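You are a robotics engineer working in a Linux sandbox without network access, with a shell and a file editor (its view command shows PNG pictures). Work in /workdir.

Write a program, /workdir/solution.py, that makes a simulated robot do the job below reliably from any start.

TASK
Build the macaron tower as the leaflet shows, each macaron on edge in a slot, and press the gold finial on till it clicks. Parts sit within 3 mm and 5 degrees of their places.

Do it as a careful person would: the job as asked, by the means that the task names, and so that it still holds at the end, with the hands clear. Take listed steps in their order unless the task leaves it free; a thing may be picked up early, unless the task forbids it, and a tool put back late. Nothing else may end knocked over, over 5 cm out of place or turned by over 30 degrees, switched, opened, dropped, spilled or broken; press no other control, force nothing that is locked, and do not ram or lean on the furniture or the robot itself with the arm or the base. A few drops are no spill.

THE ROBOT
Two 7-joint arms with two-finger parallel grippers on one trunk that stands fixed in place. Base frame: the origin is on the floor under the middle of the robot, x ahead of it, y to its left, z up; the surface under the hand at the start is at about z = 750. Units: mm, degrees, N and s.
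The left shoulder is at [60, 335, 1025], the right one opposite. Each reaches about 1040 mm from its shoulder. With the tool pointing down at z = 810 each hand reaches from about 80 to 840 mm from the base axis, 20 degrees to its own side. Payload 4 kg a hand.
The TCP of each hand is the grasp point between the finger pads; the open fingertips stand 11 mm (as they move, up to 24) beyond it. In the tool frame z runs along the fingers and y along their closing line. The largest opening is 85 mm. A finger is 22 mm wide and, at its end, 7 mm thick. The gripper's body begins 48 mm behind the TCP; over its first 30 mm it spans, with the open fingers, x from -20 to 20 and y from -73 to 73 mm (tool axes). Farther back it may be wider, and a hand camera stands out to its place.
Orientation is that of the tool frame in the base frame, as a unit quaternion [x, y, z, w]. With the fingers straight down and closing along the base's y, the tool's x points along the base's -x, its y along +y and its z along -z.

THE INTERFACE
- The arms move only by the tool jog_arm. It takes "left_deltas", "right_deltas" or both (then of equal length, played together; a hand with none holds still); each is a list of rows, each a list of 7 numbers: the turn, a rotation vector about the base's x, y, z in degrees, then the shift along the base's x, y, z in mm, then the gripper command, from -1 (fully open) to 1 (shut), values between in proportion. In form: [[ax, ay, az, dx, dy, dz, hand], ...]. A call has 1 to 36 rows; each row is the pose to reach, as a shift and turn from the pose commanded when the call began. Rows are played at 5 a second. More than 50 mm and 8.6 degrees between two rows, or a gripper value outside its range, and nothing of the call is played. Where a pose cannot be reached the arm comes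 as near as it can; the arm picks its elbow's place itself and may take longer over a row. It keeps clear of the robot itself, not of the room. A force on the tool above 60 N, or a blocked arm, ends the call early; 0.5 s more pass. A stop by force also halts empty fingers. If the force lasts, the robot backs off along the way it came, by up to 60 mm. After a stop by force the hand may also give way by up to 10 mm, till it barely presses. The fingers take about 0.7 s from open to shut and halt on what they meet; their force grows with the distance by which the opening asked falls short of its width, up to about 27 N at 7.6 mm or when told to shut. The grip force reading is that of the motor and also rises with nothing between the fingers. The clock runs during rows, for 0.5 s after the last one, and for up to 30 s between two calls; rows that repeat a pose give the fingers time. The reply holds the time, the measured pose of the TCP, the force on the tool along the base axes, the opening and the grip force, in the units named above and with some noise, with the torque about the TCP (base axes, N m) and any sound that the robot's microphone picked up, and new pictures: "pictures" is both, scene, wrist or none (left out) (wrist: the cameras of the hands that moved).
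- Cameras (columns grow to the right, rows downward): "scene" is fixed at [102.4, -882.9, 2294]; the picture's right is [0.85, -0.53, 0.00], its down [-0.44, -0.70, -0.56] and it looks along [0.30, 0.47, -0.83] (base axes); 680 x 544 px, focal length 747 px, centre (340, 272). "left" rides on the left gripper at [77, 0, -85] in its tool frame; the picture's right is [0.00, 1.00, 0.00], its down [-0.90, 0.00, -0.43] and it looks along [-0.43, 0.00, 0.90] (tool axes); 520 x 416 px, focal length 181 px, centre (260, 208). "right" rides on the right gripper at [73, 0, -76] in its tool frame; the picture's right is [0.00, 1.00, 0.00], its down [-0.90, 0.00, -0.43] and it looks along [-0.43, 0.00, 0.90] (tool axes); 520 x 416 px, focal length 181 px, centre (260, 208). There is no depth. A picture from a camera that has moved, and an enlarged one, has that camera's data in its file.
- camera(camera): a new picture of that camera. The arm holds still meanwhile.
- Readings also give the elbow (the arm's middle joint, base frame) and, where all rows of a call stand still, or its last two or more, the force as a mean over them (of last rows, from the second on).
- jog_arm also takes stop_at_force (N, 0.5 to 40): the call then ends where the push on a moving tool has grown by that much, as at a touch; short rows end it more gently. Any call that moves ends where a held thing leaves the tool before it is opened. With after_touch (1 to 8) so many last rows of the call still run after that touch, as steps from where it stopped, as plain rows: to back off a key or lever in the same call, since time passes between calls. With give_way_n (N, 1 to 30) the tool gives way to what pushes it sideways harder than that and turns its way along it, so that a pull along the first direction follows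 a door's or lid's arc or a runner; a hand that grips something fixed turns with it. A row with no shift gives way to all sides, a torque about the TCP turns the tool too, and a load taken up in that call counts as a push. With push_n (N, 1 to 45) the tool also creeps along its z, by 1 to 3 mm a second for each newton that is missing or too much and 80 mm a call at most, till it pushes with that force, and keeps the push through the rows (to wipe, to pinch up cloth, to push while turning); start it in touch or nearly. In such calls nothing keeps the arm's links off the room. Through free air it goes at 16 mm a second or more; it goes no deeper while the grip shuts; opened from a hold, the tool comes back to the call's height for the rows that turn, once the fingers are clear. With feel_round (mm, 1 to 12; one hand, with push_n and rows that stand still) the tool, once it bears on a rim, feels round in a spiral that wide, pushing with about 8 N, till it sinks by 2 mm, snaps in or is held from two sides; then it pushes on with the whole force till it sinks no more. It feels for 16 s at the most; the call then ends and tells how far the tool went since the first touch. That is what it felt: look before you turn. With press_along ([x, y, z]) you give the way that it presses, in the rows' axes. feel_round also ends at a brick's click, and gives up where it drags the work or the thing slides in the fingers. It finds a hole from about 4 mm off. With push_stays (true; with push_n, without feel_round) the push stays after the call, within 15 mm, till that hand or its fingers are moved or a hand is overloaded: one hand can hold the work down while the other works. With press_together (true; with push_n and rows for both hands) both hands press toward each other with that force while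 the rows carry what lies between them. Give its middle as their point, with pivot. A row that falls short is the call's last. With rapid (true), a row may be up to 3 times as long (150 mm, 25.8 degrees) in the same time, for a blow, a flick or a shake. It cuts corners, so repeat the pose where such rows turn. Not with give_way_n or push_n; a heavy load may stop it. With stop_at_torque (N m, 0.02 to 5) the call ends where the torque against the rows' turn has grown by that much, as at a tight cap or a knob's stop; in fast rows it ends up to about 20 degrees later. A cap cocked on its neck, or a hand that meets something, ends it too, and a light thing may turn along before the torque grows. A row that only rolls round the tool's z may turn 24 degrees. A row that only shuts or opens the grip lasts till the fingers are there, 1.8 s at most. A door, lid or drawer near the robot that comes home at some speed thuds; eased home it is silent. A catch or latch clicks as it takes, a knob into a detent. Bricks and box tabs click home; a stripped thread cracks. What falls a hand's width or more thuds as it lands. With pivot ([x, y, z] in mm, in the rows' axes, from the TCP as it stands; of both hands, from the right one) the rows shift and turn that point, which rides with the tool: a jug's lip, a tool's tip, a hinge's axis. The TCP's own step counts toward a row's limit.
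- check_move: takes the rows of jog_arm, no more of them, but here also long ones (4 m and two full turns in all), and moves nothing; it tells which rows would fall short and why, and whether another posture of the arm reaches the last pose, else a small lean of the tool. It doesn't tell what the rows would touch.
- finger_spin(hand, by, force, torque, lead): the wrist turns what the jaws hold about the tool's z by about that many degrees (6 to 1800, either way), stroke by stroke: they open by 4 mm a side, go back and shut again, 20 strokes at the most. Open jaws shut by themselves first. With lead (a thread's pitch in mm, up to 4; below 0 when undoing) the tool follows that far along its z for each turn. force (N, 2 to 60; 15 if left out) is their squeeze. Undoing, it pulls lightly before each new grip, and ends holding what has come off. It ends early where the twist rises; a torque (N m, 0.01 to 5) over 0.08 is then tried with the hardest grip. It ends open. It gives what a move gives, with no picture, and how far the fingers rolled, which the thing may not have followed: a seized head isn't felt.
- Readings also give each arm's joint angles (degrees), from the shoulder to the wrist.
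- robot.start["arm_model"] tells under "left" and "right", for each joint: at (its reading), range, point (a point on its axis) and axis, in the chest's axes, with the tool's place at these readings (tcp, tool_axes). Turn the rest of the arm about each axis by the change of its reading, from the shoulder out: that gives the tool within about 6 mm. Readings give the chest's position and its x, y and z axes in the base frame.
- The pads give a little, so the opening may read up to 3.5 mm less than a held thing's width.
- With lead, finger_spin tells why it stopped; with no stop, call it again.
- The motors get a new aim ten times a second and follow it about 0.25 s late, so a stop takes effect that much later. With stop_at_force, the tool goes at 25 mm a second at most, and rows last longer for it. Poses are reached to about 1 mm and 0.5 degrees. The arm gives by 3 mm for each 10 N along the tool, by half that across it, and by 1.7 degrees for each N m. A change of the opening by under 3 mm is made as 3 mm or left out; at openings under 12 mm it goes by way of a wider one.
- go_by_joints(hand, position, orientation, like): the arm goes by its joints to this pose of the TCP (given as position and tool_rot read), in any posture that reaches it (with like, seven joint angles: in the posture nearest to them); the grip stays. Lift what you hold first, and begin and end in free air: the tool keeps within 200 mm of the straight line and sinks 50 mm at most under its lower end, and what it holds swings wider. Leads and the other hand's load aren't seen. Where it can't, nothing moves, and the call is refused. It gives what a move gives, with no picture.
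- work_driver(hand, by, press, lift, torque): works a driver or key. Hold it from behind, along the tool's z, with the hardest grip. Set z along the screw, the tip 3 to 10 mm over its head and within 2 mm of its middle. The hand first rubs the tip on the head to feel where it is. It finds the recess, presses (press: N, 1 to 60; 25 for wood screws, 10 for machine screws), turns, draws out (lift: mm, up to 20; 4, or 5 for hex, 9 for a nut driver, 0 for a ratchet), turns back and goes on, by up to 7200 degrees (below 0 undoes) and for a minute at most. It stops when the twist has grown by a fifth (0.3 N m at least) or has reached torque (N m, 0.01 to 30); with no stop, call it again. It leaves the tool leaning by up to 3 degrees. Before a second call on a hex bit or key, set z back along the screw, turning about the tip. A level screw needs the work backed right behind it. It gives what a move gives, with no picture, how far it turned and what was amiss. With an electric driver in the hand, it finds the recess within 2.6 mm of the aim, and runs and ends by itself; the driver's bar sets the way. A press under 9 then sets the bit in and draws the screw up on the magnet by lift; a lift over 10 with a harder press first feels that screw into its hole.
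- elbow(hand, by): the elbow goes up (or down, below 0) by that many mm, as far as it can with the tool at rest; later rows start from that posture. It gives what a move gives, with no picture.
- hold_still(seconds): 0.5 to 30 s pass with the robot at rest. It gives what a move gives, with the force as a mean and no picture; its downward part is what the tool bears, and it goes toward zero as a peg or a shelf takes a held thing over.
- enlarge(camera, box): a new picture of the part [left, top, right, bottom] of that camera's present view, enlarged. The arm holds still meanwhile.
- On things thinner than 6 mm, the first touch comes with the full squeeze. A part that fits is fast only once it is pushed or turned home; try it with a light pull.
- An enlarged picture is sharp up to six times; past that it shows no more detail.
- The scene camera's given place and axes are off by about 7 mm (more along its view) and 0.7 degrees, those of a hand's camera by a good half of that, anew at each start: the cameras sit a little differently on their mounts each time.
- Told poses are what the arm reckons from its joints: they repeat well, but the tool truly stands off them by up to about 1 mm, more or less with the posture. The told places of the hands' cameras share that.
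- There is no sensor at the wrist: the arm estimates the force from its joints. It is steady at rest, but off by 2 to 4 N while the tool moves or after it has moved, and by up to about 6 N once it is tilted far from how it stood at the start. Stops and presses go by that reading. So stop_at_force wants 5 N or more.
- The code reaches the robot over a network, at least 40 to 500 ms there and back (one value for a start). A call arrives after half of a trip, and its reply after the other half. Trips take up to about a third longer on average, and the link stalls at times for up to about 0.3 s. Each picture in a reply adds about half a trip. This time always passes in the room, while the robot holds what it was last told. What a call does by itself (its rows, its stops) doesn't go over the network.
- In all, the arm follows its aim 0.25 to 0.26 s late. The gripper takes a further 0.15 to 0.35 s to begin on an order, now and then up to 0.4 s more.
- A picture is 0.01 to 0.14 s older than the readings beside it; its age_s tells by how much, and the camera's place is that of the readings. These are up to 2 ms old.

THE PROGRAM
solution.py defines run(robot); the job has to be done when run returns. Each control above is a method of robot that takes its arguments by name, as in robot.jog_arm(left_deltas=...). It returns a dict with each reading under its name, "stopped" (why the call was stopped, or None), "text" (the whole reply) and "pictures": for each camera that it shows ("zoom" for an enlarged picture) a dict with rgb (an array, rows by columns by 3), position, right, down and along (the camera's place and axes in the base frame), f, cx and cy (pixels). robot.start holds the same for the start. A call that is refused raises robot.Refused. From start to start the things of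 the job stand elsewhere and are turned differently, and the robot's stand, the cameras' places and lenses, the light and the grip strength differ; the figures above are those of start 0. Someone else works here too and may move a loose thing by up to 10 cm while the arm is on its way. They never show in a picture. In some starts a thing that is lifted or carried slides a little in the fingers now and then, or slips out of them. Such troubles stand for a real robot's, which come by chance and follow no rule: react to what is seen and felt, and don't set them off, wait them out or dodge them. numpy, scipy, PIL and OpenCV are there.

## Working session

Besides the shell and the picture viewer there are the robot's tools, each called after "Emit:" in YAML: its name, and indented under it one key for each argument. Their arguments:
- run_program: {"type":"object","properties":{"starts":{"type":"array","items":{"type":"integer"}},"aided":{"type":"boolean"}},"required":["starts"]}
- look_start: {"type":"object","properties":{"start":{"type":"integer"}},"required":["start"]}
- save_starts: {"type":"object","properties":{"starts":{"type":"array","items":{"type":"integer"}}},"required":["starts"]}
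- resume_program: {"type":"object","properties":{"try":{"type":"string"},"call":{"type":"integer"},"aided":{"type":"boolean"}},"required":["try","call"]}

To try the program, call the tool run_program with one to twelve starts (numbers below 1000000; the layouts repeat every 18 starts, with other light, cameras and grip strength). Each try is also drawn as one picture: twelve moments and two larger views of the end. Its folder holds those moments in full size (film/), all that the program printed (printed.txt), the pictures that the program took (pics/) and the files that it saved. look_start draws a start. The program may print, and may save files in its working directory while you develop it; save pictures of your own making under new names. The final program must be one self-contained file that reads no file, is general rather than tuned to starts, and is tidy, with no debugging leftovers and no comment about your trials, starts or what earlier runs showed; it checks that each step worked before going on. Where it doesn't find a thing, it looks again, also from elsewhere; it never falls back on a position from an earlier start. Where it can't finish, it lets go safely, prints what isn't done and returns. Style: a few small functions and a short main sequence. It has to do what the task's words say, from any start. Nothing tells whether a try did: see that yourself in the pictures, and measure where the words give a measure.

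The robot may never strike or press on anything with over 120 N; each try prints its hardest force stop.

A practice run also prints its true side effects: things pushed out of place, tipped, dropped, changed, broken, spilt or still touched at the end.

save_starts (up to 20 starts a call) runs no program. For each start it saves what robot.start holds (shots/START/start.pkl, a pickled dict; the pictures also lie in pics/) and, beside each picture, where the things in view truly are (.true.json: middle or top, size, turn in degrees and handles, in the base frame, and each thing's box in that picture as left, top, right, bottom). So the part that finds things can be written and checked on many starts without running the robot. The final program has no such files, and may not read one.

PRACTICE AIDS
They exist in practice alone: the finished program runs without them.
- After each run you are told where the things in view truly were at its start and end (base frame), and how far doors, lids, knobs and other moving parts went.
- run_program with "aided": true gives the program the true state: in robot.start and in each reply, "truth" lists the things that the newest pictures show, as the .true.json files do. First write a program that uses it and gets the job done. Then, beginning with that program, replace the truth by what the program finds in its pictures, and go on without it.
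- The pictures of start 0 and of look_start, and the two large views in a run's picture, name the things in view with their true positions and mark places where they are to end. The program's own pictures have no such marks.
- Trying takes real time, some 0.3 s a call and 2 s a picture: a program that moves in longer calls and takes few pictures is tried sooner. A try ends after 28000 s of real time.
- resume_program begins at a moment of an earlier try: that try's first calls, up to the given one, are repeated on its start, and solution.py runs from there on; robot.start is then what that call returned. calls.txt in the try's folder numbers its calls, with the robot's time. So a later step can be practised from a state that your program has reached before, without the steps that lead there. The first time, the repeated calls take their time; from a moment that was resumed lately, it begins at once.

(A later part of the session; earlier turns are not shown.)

View /workdir/tmp/a.png

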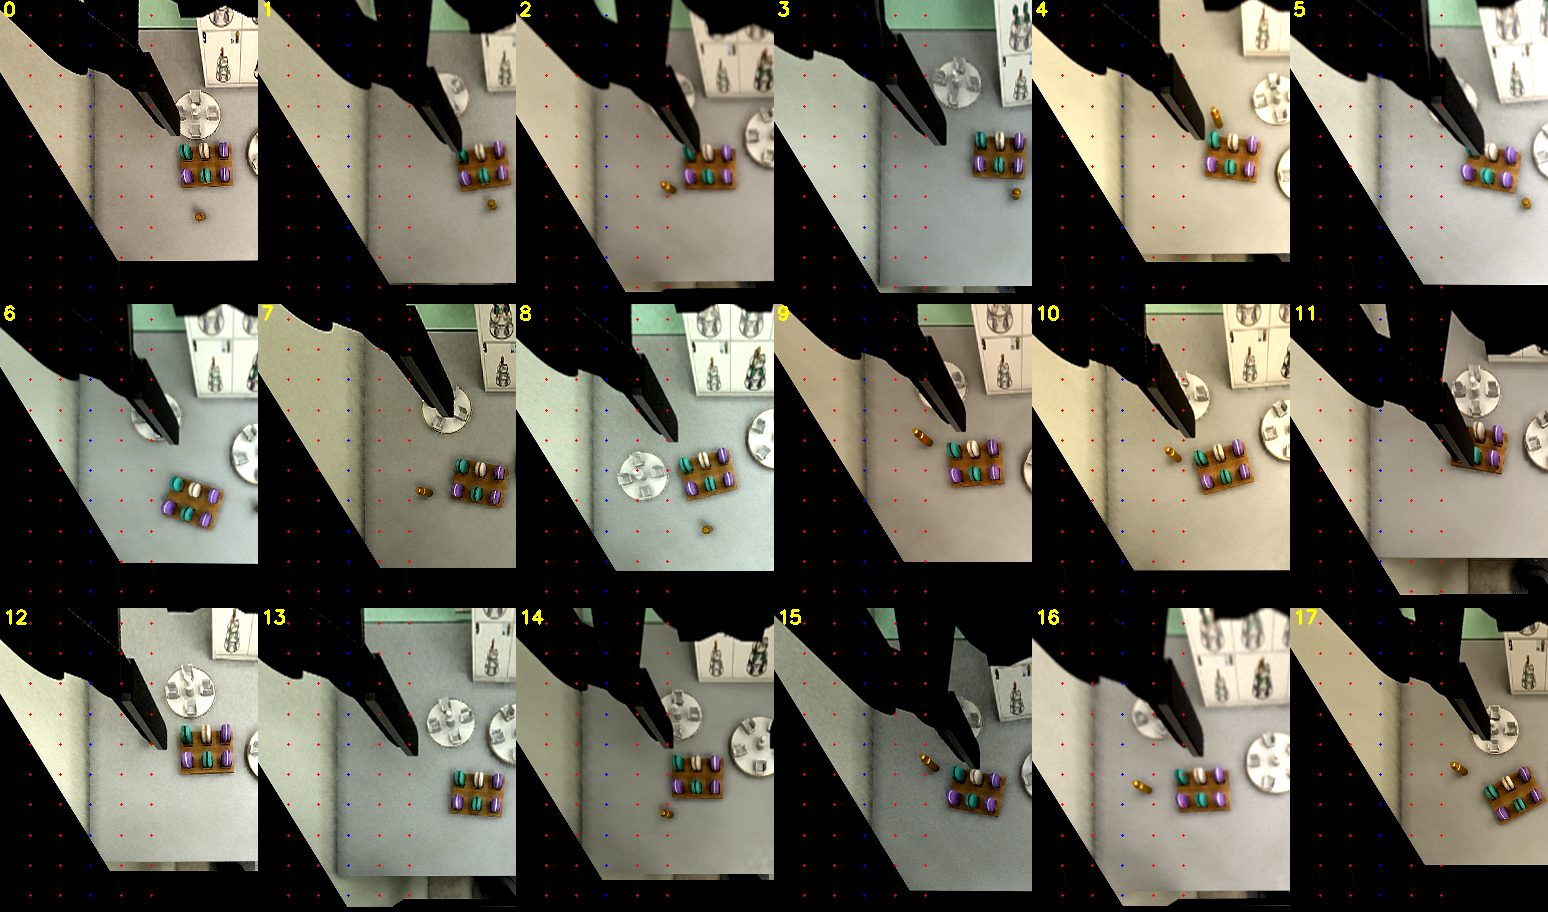

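```bash
cd /workdir; cat > src/a_geometry.py <<'E'
"""Builds the macaron tower, guided by the hand cameras. Units: mm, degrees, N. Poses are 4 x 4 matrices."""
from dataclasses import dataclass

import cv2
import numpy as np
from scipy.ndimage import gaussian_filter, map_coordinates, maximum_filter
from scipy.optimize import linear_sum_assignment
from scipy.spatial.transform import Rotation

X, Y, Z = np.eye(3)
TABLE = 750.0


class Trouble(Exception):
    """A step did not come off."""


# ---------------------------------------------------------------- geometry

def unit(v):
    return v / (np.linalg.norm(v, axis=-1, keepdims=True) + 1e-9)


def dot(a, b):
    return np.sum(a * b, axis=-1)


def twist(a, b, axis):
    """The angle from a to b about the axis."""
    return np.degrees(np.arctan2(dot(np.cross(a, b), axis), dot(a, b)))


def frame(axes=np.eye(3), origin=np.zeros(3)):
    pose = np.zeros(np.broadcast_shapes(np.shape(axes)[:-2], np.shape(origin)[:-1]) + (4, 4))
    pose[..., :3, :3], pose[..., :3, 3], pose[..., 3, 3] = axes, origin, 1
    return pose


def shift(by):
    return frame(origin=by)


def turn(axis, degrees):
    return frame(Rotation.from_rotvec(np.multiply.outer(degrees, axis), degrees=True).as_matrix())


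def nudged(pose, by):
    """The pose shifted by by[:3] and turned about its own origin by by[3:], both along the outer axes."""
    return frame(Rotation.from_rotvec(by[3:], degrees=True).as_matrix() @ pose[:3, :3], pose[:3, 3] + by[:3])


def offset(start, end):
    """The nudge that takes one pose to the other."""
    return np.r_[end[:3, 3] - start[:3, 3], Rotation.from_matrix(end[:3, :3] @ start[:3, :3].T).as_rotvec(degrees=True)]


def apply(pose, points):
    return points @ pose[:3, :3].T + pose[:3, 3]


def circle(radius, height, count=48):
    angles = np.linspace(0, 2 * np.pi, count, endpoint=False)
    return np.c_[radius * np.cos(angles), radius * np.sin(angles), np.full(count, height)]


def solid(*profile):
    """Points on a convex body of revolution, from its (radius, height) profile."""
    return np.vstack([circle(radius, height) for radius, height in profile])


def box(xs, ys, zs, spacing=np.inf):
    """A grid of points that fills a box; by default its corners."""
    ticks = [np.linspace(a, b, 2 + int(abs(b - a) / spacing)) for a, b in (xs, ys, zs)]
    return np.stack(np.meshgrid(*ticks), -1).reshape(-1, 3)


inverse = np.linalg.inv


E
cat > src/b_parts.py <<'E'
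# ---------------------------------------------------------------- the parts

@dataclass(eq=False)
class Kind:
    name: str
    colour: str
    solids: list  # convex pieces about the part's z
    grip: float  # where on that axis the fingers take it
    width: float  # its diameter there
    slots: int = 0  # plates only: the slots, their distance from the middle, and the radius of the gold ring
    slot_radius: float = 0
    ring: float = 0


@dataclass(eq=False)
class Part:
    kind: Kind
    pose: np.ndarray


def macaron(colour):
    shell = [(20.5, 2), (20.5, 5), (19.5, 8), (17, 10.5), (12, 12.5), (5, 13.4)]
    return Kind(colour + " macaron", colour, [solid(*shell, *[(r, -z) for r, z in shell])], 0, 40)


def plate(name, slots, slot_radius, ring):
    """A plate's origin is the middle of its top face, and its x points at a slot."""
    solids = [solid((ring + 1.5, -4), (ring + 1.5, 0)), solid((15, 0), (15, HUB)), solid((7.5, HUB), (7.5, HUB + PEG))]
    return Kind(name, "ring", solids, HUB, 30, slots, slot_radius, ring)


HUB, PEG, STOREY, SEAT, THICKNESS = 22, 11, 68, 20, 26
PURPLE, TEAL, WHITE = MACARONS = [macaron(colour) for colour in ("purple", "teal", "white")]
BASE, LARGE, SMALL = plate("base", 5, 70, 95.5), plate("large tier", 4, 55, 79.5), plate("small tier", 3, 40, 64.4)
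COLUMN = Kind("column", "gold", [solid((13, 0), (13, 42)), solid((7.5, 42), (7.5, 51), (5.8, 53))], 24, 26)
FINIAL = Kind("finial", "gold", [solid((13, 0), (13, 22)), solid((7, 22), (7, 32)),
                                 solid(*[(15.5 * np.cos(a), 45.5 + 15.5 * np.sin(a)) for a in np.linspace(-1.5, 1.5, 13)])],
              45.5, 31)
SLOT_WALLS = [((-13, side * 16.3, 16), (13, side * 16.3, 16)) for side in (1, -1)] + \
             [((side * 19.5, -13, 11.3), (side * 19.5, 13, 11.3)) for side in (1, -1)]


def slot_frames(kind):
    return turn(Z, np.arange(kind.slots) * 360 / kind.slots) @ shift(kind.slot_radius * X)


def finger_tip(gap):
    """How far the fingertips stand beyond the TCP."""
    return 24 - 13 * max(0, (gap - 15) / 70) ** 2


def hand_boxes(gap):
    """Boxes that enclose the hand in the tool frame, fingers first."""
    tip, pad = finger_tip(gap), gap / 2
    finger = [(11, pad, pad + 7.5, tip - 12, tip), (11.5, pad, pad + 14, tip - 38, tip - 12), (20, pad - 3, pad + 34, -75, tip - 38)]
    boxes = [((-x, x), (side * y0, side * y1), (z0, z1)) for x, y0, y1, z0, z1 in finger for side in (1, -1)]
    return boxes + [((-62, 50), (-62, 62), (-130, -62)), ((50, 108), (-25, 25), (-130, -68)), ((-52, 95), (-55, 55), (-330, -130))]


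E
cat > src/c_seeing.py <<'E'
# ---------------------------------------------------------------- seeing

def ramp(value, low, high):
    return np.clip((value - low) / (high - low), 0, 1)


# How much a pixel looks like each thing, from its brightness and its red-blue and green-magenta tints (the table: 1, 0, 0).
LOOKS = {
    "purple": lambda light, warm, green: ramp(-green, .08, .28) * ramp(-warm, -.1, .05),
    "teal": lambda light, warm, green: ramp(-warm, .1, .4) * ramp(green, .05, .15),
    "white": lambda light, warm, green: ramp(warm * light, .04, .085) * ramp(-warm, -.36, -.22) * ramp(-abs(green), -.09, -.05),
    "gold": lambda light, warm, green: ramp(warm * np.sqrt(light), .1, .4) * ramp(green - .06 * warm, .015, .05),
    "ring": lambda light, warm, green: ramp(warm, 0, .6),
    "wall": lambda light, warm, green: 4 * np.log(light),
}


class View:
    """A hand camera's picture. The mount's error and the table's colour are taken out; hidden bodies are masked."""

    def __init__(self, picture, eye, grey, hidden):
        axes = Rotation.from_matrix(np.c_[picture["right"], picture["down"], picture["along"]]).as_matrix()
        self.pose = frame(axes, picture["position"]) @ eye
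        self.focal, self.centre = picture["f"], np.array([picture["cx"], picture["cy"]])
        self.rgb = cv2.GaussianBlur(np.float32(picture["rgb"]), (0, 0), 1) / grey
        self.maps = {"clear": np.ones(self.rgb.shape[:2], np.float32)}
        for body in hidden:
            cv2.fillConvexPoly(self.maps["clear"], cv2.convexHull(np.int32(self.project(body))), 0)

    def depth(self, points):
        return np.maximum((points - self.pose[:3, 3]) @ self.pose[:3, 2], 5)

    def project(self, points):
        return self.centre + self.focal * (points - self.pose[:3, 3]) @ self.pose[:3, :2] / self.depth(points)[..., None]

    def sample(self, name, pixels):
        if name not in self.maps:
            red, green, blue = np.moveaxis(self.rgb, -1, 0)
            light = (red + green + blue) / 3 + .05
            self.maps[name] = LOOKS[name](light, (red - blue) / light, (green - (red + blue) / 2) / light)
        return map_coordinates(self.maps[name], [pixels[..., 1] - .5, pixels[..., 0] - .5], order=1)


def silhouette(view, kind, pose):
    """Points and tangents along a part's outline as this view sees it, in the part's frame."""
    shadows = [np.float32(view.project(apply(pose, body))) for body in kind.solids]
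    hulls = [cv2.convexHull(shadow, returnPoints=False)[:, 0] for shadow in shadows]
    found = []
    for body, shadow, hull in zip(kind.solids, shadows, hulls):
        loop = np.r_[hull, hull[0]]
        run = np.r_[0, np.cumsum(np.linalg.norm(np.diff(shadow[loop], axis=0), axis=1))]
        stops = np.arange(0, run[-1], 2 * view.focal / view.depth(pose[:3, 3]))
        points, ahead = (np.stack([np.interp(stops + d, run, c) for c in body[loop].T], 1) for d in (0, .1))
        for point, next_point, pixel in zip(points, ahead, view.project(apply(pose, points))):
            if all(s is shadow or cv2.pointPolygonTest(s[h], tuple(pixel), True) < -3 for s, h in zip(shadows, hulls)):
                found.append((point, unit(next_point - point)))
    return np.array(found).reshape(-1, 2, 3).transpose(1, 0, 2)


def lines(view, kind, pose):
    """What shows where a part is: (look, pattern across the line, its half width, points, tangents) for each line."""
    if kind.slots:
        ring = circle(kind.ring, 0, 160)
        walls = np.array([apply(slot, np.linspace(*ends, 8)[1:-1]) for slot in slot_frames(kind) for ends in SLOT_WALLS[:2]])
        return [("ring", "ridge", 2.6, ring, unit(np.cross(Z, ring))),
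                ("wall", "ridge", 1.6, walls.reshape(-1, 3), unit(np.gradient(walls, axis=1)).reshape(-1, 3))]
    found = [(kind.colour, "edge", .8, *silhouette(view, kind, pose))]
    if kind in MACARONS:
        filling = circle(20, 0, 72)
        facing = dot(unit(filling), unit(apply(inverse(pose), view.pose[:3, 3]) - filling)) > .35
        found.append((kind.colour, "groove", 4, filling[facing], unit(np.cross(Z, filling[facing]))))
    return found


def match(view, kind, pose, reach):
    """Searches across the part's lines. Gives their points, the pixels found, the normals (mm a pixel) and the hits."""
    found, steps = [], np.linspace(-reach, reach, 41)
    for look, pattern, half, points, tangents in lines(view, kind, pose):
        pixels = view.project(apply(pose, points))
        normals = unit(view.project(apply(pose, points + tangents)) - pixels) @ [[0, -1], [1, 0]]
        scale = view.focal / view.depth(apply(pose, points))[:, None]
        def across(name, by):
            return view.sample(name, pixels[:, None] + ((steps + by) * scale)[..., None] * normals[:, None])
        before, middle, after = across(look, -half), across(look, 0), across(look, half)
        response = {"edge": before - after, "ridge": middle - np.maximum(before, after),
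                    "groove": np.minimum(before, after) - middle}[pattern]
        best = np.argmax(response * (1 - .4 * (steps / reach) ** 2), 1)
        peak = response[np.arange(len(best)), best]
        weight = np.maximum(response - .5 * peak[:, None], 1e-9) * (abs(steps - steps[best, None]) < half + .3)
        pixels = pixels + (weight @ steps / weight.sum(1))[:, None] * scale * normals
        seen = across("clear", 0)[:, 10:31].min(1) > .5
        found.append([column[seen] for column in (points, pixels, normals / scale, peak > .12)])
    return [np.concatenate(column) for column in zip(*found)]


def misses(view, pose, matched):
    """How far the lines' points lie off what was found, in mm."""
    points, pixels, normals, hits = matched
    return dot(view.project(apply(pose, points)) - pixels, normals)[hits]


def solve(errors, guess, spreads, tolerance):
    """A robust Gauss-Newton step on parameters that are expected within these spreads of zero."""
    error = errors(guess)
    slopes = np.stack([(errors(guess + .01 * e) - error) / .01 for e in np.eye(len(guess))], 1)
    prior, step = 1 / np.square(spreads), np.zeros(len(guess))
    for _ in range(8):
        weighted = slopes.T / (1 + ((error + slopes @ step) / tolerance) ** 2)
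        step = -np.linalg.solve(weighted @ slopes + np.diag(prior), weighted @ error + prior * guess)
    return guess + step


def fit(view, kind, pose, spreads, axes=np.eye(4)):
    """Fits a part near this pose; spreads is its leeway along and about the axes. Gives the pose and the share that agrees."""
    def posed(by):
        return axes @ nudged(inverse(axes) @ pose @ shift(kind.grip * Z), by) @ shift(-kind.grip * Z)
    by = np.zeros(6)
    for reach in (9, 7, 5, 3, 2, 2):
        matched = match(view, kind, posed(by), reach)
        by = solve(lambda b: misses(view, posed(b), matched), by, spreads, reach / 5)
    return posed(by), np.sum(abs(misses(view, posed(by), matched)) < .8) / max(len(matched[0]), 25)


E
cat > dev/t1.py <<'E'
import sys,pickle,glob
import numpy as np, cv2
for f in sorted(glob.glob('/workdir/src/[a-c]_*.py')): exec(compile(open(f).read(),f,'exec'))
np.set_printoptions(suppress=True,precision=2,linewidth=200)
def draw(view,kind,pose,rgb,label='',size=None):
    im=np.ascontiguousarray(rgb.copy()); im[view.maps['clear']<.5]//=np.array([1,2,2],np.uint8); im[view.maps['clear']<.5]+=np.array([0,0,40],np.uint8)
    m=match(view,kind,pose,2); uv=view.project(apply(pose,m[0])); e=np.zeros(len(uv)); e[m[3]]=misses(view,pose,m)
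    for p,h,x in zip(uv,m[3],e): cv2.circle(im,(int((p[0]-.5)*16),int((p[1]-.5)*16)),20,(255,0,0) if not h else (0,255,0) if abs(x)<.8 else (0,0,255),-1,cv2.LINE_AA,4)
    cv2.putText(im,label,(3,14),0,.5,(255,255,0),1); return im
def savegrid(ims,cols,fn='/workdir/tmp/a.png',scale=1):
    h=max(i.shape[0] for i in ims); w=max(i.shape[1] for i in ims)
    W=np.zeros((h*((len(ims)+cols-1)//cols),w*cols,3),np.uint8)
    for k,i in enumerate(ims): W[h*(k//cols):h*(k//cols)+i.shape[0],w*(k%cols):w*(k%cols)+i.shape[1]]=i
    cv2.imwrite(fn,cv2.resize(W,None,fx=scale,fy=scale,interpolation=cv2.INTER_AREA)[...,::-1])
E
cat > dev/t2.py <<'E'
exec(open('/workdir/dev/t1.py').read())
log=pickle.load(open('runs/005_start11/log.pkl','rb')); D={d['name']:d for d in log}
e=np.load('tmp/eye11.npy'); eye=frame(Rotation.from_rotvec(e[:3],degrees=True).as_matrix(),e[3:6])
print([(d['name'],d.get('side')) for d in log if d['name'].endswith('z')])
import json
for f in glob.glob('shots/11/pics/*.true.json'):
    for t in json.load(open(f)): print(t['name'],t['centre'],t['yaw'],t['tilt'],t['size']) if 'scene' in f else 0
savegrid([list(D[n]['pictures'].values())[0]['rgb'] for n in('fin0z','fin1z','fin2z','col0z','col1z','slot5z','mac0z','mac1z','mac2z') if n in D],3)
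E
python3 dev/t2.py
```

```text
[('base0z', 'right'), ('base1z', 'right'), ('base2z', 'right'), ('base3z', 'right'), ('base4z', 'right'), ('base5z', 'right'), ('slot5z', 'right'), ('base6z', 'right'), ('base7z', 'right'), ('small0z', 'right'), ('small1z', 'right'), ('small2z', 'right'), ('fin0z', 'right'), ('fin1z', 'right'), ('fin2z', 'right'), ('col0z', 'right'), ('col1z', 'right'), ('mac0z', 'right'), ('mac1z', 'right'), ('mac2z', 'right'), ('small3z', 'right'), ('handz', 'right'), ('handtipz', 'right'), ('hand90z', 'right'), ('hand90tipz', 'right'), ('hand90g40z', 'right'), ('own40z', 'left'), ('hand90g26z', 'right'), ('own26z', 'left'), ('hand90g15z', 'right'), ('own15z', 'left'), ('hand90g0z', 'right'), ('own0z', 'left')]Traceback (most recent call last):
  File "/workdir/dev/t2.py", line 7, in <module>
    for t in json.load(open(f)): print(t['name'],t['centre'],t['yaw'],t['tilt'],t['size']) if 'scene' in f else 0
                                       ~^^^^^^^^
TypeError: string indices must be integers, not 'str'
```

View /workdir/tmp/a.png

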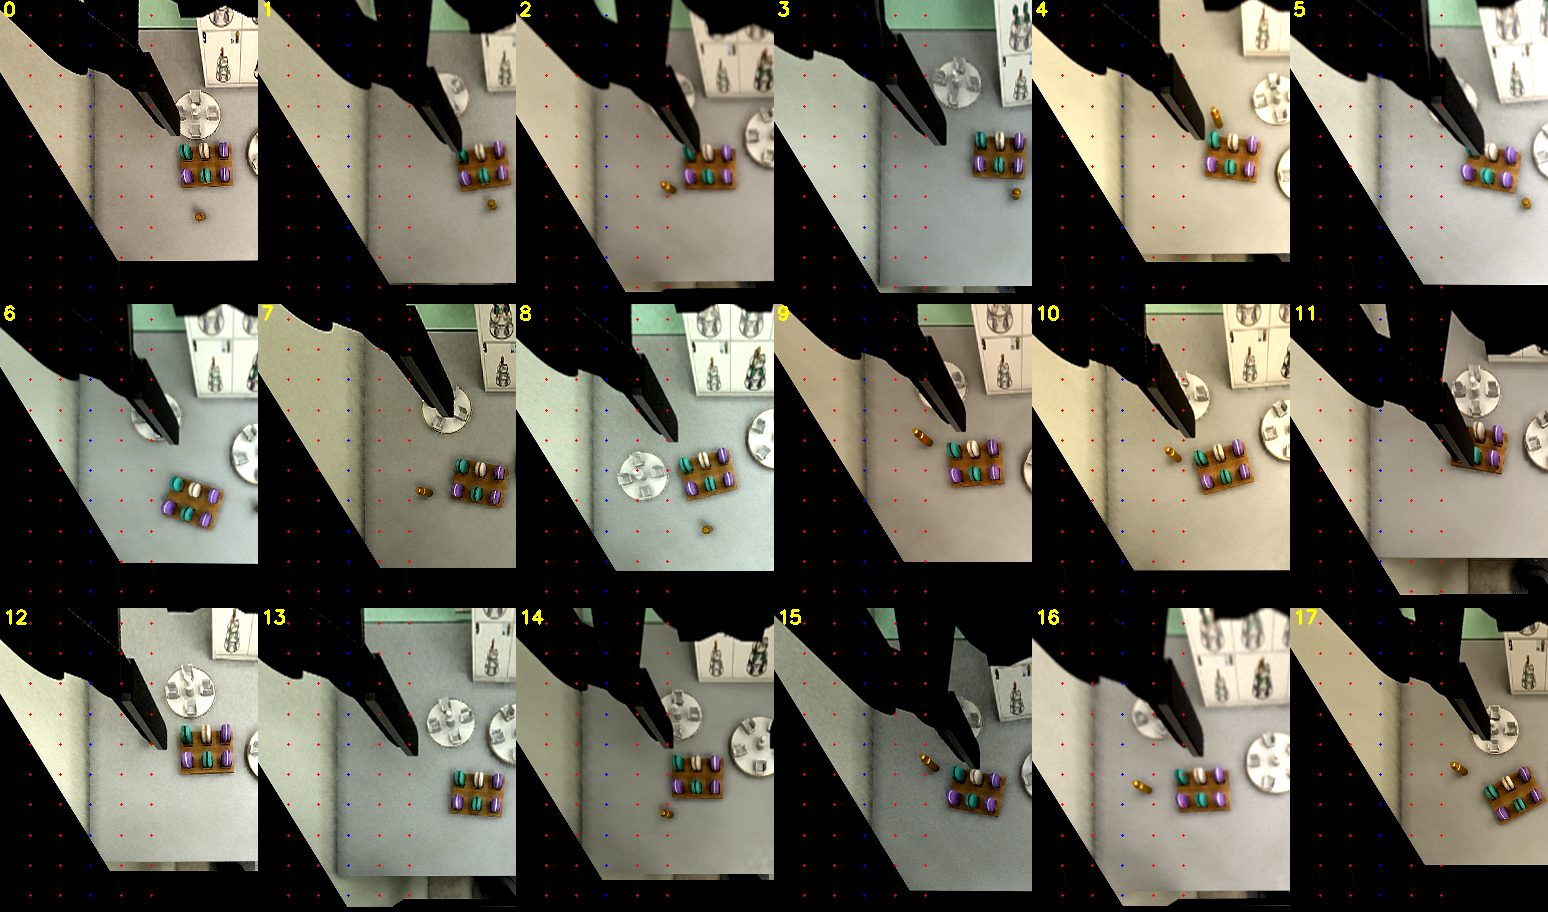

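```bash
cd /workdir; rm tmp/a.png; cat > dev/t2.py <<'E'
exec(open('/workdir/dev/t1.py').read())
import time
log=pickle.load(open('runs/005_start11/log.pkl','rb')); D={d['name']:d for d in log}
e=np.load('tmp/eye11.npy'); eye=frame(Rotation.from_rotvec(e[:3],degrees=True).as_matrix(),e[3:6])
grey=np.array([141,137,127.],np.float32)
def V(n):
    d=D[n]; c=list(d['pictures'].values())[0]; T=frame(d['R'],d['p'])
    return View(c,eye,grey,[apply(T,box(*b)) for b in hand_boxes(d['gap'])[:7]]),c['rgb']
def ground(v,z):
    r=v.pose[:3,:3]@np.r_[(np.array([260,208])-v.centre)/v.focal,1]; return v.pose[:3,3]+r*(z-v.pose[2,3])/r[2]
ims=[]
for n in('fin0z','fin1z','fin2z','col0z','col1z','mac0z','mac1z','mac2z','small0z'):
    v,rgb=V(n); t=time.time()
    if n[:3]=='fin': p=ground(V('fin0z')[0],765); H=[(FINIAL,shift(p)@turn(Z,a)@turn(Y,86)@shift(-30*Z)) for a in range(0,360,30)]
    if n[:3]=='col': p=ground(V('col0z')[0],776); H=[(COLUMN,shift(p-26*Z))]
    if n[:3]=='mac': p=ground(V('mac0z')[0],780); H=[(k,shift(p)@turn(Z,a)@turn(Y,90)) for a in range(0,180,30) for k in MACARONS]
    if n[:3]=='sma': H=[(SMALL,shift(e[10:13])@turn(Z,a)) for a in range(0,120,10)]
    r=[(fit(v,k,T,[10,10,1,1,1,20]),k) for k,T in H]; (T,s),k=max(r,key=lambda x:x[0][1])
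    print(n,k.name,T[:3,3],T[:3,2],twist(X,T[:3,0],Z).round(1),round(s,2),np.array([x[0][1] for x in r]),round((time.time()-t)/len(H),3))
    ims.append(draw(v,k,T,rgb,n))
savegrid(ims,3)
E
python3 dev/t2.py
```

```text
fin0z finial [ 519.99 -287.04  762.43] [ 0.98 -0.17  0.07] -9.4 0.78 [0.78 0.4  0.4  0.38 0.05 0.27 0.26 0.21 0.16 0.2  0.1  0.78] 0.024
fin1z finial [ 520.01 -287.04  762.54] [ 0.98 -0.16  0.07] -9.1 0.78 [0.78 0.4  0.38 0.38 0.11 0.27 0.27 0.19 0.21 0.19 0.05 0.78] 0.025
fin2z finial [ 519.92 -288.04  762.27] [ 0.98 -0.17  0.07] -9.1 0.78 [0.78 0.48 0.47 0.44 0.1  0.32 0.31 0.23 0.29 0.26 0.05 0.78] 0.022
col0z column [ 664.85 -436.87  749.56] [ 0. -0.  1.] -1.0 0.9 [0.9] 0.021
col1z column [ 666.33 -436.88  749.51] [ 0. -0.  1.] -22.7 0.88 [0.88] 0.021
mac0z purple macaron [ 652.33 -179.89  780.44] [-0.  1.  0.] 83.2 0.8 [0.23 0.   0.06 0.79 0.01 0.06 0.8  0.07 0.08 0.78 0.08 0.07 0.79 0.02 0.06 0.79 0.02 0.06] 0.015
mac1z purple macaron [ 652.27 -179.66  780.53] [-0.  1.  0.] 90.0 0.85 [0.2  0.   0.06 0.83 0.   0.07 0.85 0.   0.07 0.83 0.   0.12 0.83 0.   0.13 0.83 0.   0.06] 0.015
mac2z white macaron [ 642.26 -192.03  780.04] [-0.9   0.43 -0.  ] 43.8 0.14 [0.   0.   0.   0.   0.   0.   0.   0.   0.   0.   0.   0.   0.   0.   0.08 0.   0.   0.14] 0.013
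small0z small tier [ 866.08 -318.86  754.54] [ 0. -0.  1.] 32.2 0.96 [0.83 0.81 0.96 0.96 0.96 0.96 0.83 0.82 0.83 0.83 0.83 0.83] 0.017
```

View /workdir/tmp/a.png

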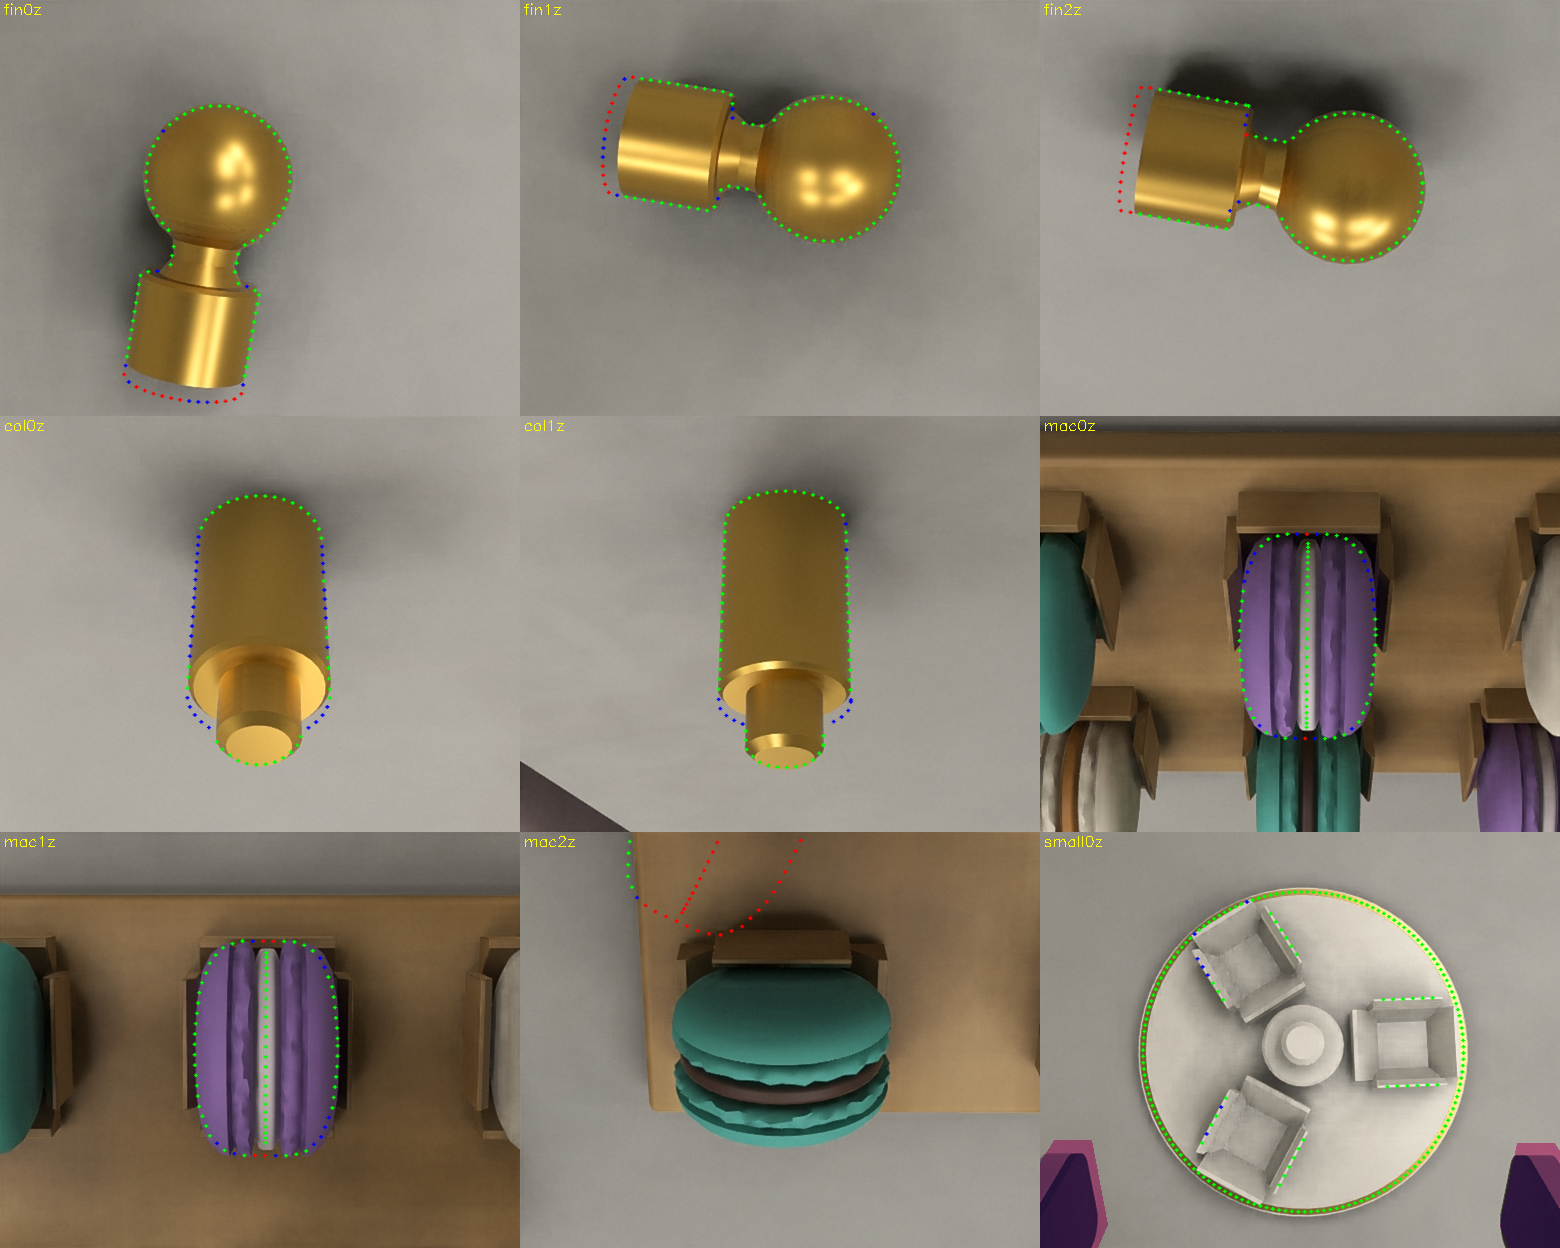

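```bash
cd /workdir; cat > dev/t3.py <<'E'
src=open('/workdir/dev/t2.py').read(); exec(src[:src.index('ims=[]')])
from scipy.optimize import minimize
def col(p): return Kind('c','gold',[solid((p[0],0),(p[0],p[1]-p[2]),(p[0]-p[2],p[1])),solid((p[3],p[1]),(p[3],p[4]-p[5]),(p[6],p[4]))],24,26)
def fin(p): return Kind('f','gold',[solid((p[0],0),(p[0],p[1]),(p[0]-1,p[1]+1)),solid((p[5],p[1]+1),(p[2],p[1]+5)),solid((p[2],22),(p[2],32)),solid(*[(p[3]*np.cos(a),p[4]+p[3]*np.sin(a)) for a in np.linspace(-1.57,1.57,17)])],p[4],31)
def mac(p):
    sh=[(p[0],3),(p[0],5.5),(p[1],8),(p[2],10.5),(12,p[3]),(5,p[4])]
    k=Kind('m','purple',[solid(*sh,*[(r,-z) for r,z in sh])],0,40); MACARONS.append(k); return k
def tune(make,p,names,T0,sp):
    vs=[V(n)[0] for n in names]; p=np.array(p,float)
    def cost(p,Ts=None):
        k=make(p); c=[]; out=[]
        for v in vs:
            T,s=fit(v,k,T0,sp); m=match(v,k,T,3); e=misses(v,T,m); c.append((np.minimum(abs(e),1.5).sum()+1.5*(~m[3]).sum())/len(m[3])); out.append(T)
        return np.mean(c),out
    best=cost(p)[0]
    for st in(1,.5,.25,.25):
        for i in range(len(p)):
            for sg in(1,-1):
                while True:
                    q=p.copy(); q[i]+=sg*st; c=cost(q)[0]
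                    if c<best-1e-4: best,p=c,q
                    else: break
    print(names,p,round(best,3),[T[:3,3] for T in cost(p)[1]])
tune(col,[13,41,1,7.5,53,2,5.8],['col0z','col1z'],shift([665.5,-437,750]),[5,5,.01,.01,.01,1])
tune(fin,[13,20,7,15.5,42.5,9],['fin0z','fin1z','fin2z'],shift([523,-287.5,762.6])@turn(Z,-9)@turn(Y,86),[5,5,.3,.3,.3,10])
tune(mac,[20.5,19.5,17,12.5,13.4],['mac0z','mac1z'],shift([652.3,-179.8,780])@turn(X,90),[5,5,.01,.3,.3,10])
E
python3 dev/t3.py; python3 - <<'E'
import json,glob
for f in glob.glob('/workdir/shots/11/pics/*scene.true.json'):
    d=json.load(open(f)); print({k:v for k,v in d.items() if k!='things'}); print({t['name']:(t['size'],t['foot_top_z']) for t in d['things']})
import pickle
log=pickle.load(open('/workdir/runs/005_start11/log.pkl','rb'))
print({t['name']:(t['centre'],t['size'],t['foot_top_z'],t['yaw'],t['tilt']) for d in log for t in d.get('truth',[]) if 'mac' not in t['name'] or 'rack' in t['name']})
E
```

```text
['col0z', 'col1z'] [12.25 41.75  1.    7.25 53.75  2.5   5.8 ] 0.155 [array([ 665.  , -435.63,  750.  ]), array([ 664.44, -436.28,  750.  ])]
['fin0z', 'fin1z', 'fin2z'] [12.5  18.5   6.5  15.5  42.5   9.25] 0.111 [array([ 522.9 , -287.42,  762.6 ]), array([ 522.98, -287.24,  762.62]), array([ 522.89, -288.34,  762.61])]
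['mac0z', 'mac1z'] [19.5  19.5  19.75 13.   13.65] 0.334 [array([ 652.69, -179.86,  780.  ]), array([ 652.46, -179.59,  780.  ])]
{'time_s': 0.0}
{'tower base': ([194.0, 194.0, 47.0], [750.0, 797.0]), 'tower column': ([26.0, 26.0, 53.0], [750.0, 803.0]), 'large tier': ([162.0, 162.0, 37.0], [750.0, 787.0]), 'small tier': ([132.0, 132.0, 37.0], [750.0, 787.0]), 'purple macaron': ([40.0, 40.0, 26.0], [760.0, 800.0]), 'teal macaron': ([40.0, 40.0, 26.0], [760.0, 800.0]), 'white macaron': ([40.0, 40.0, 26.0], [760.0, 800.0])}
{}
```

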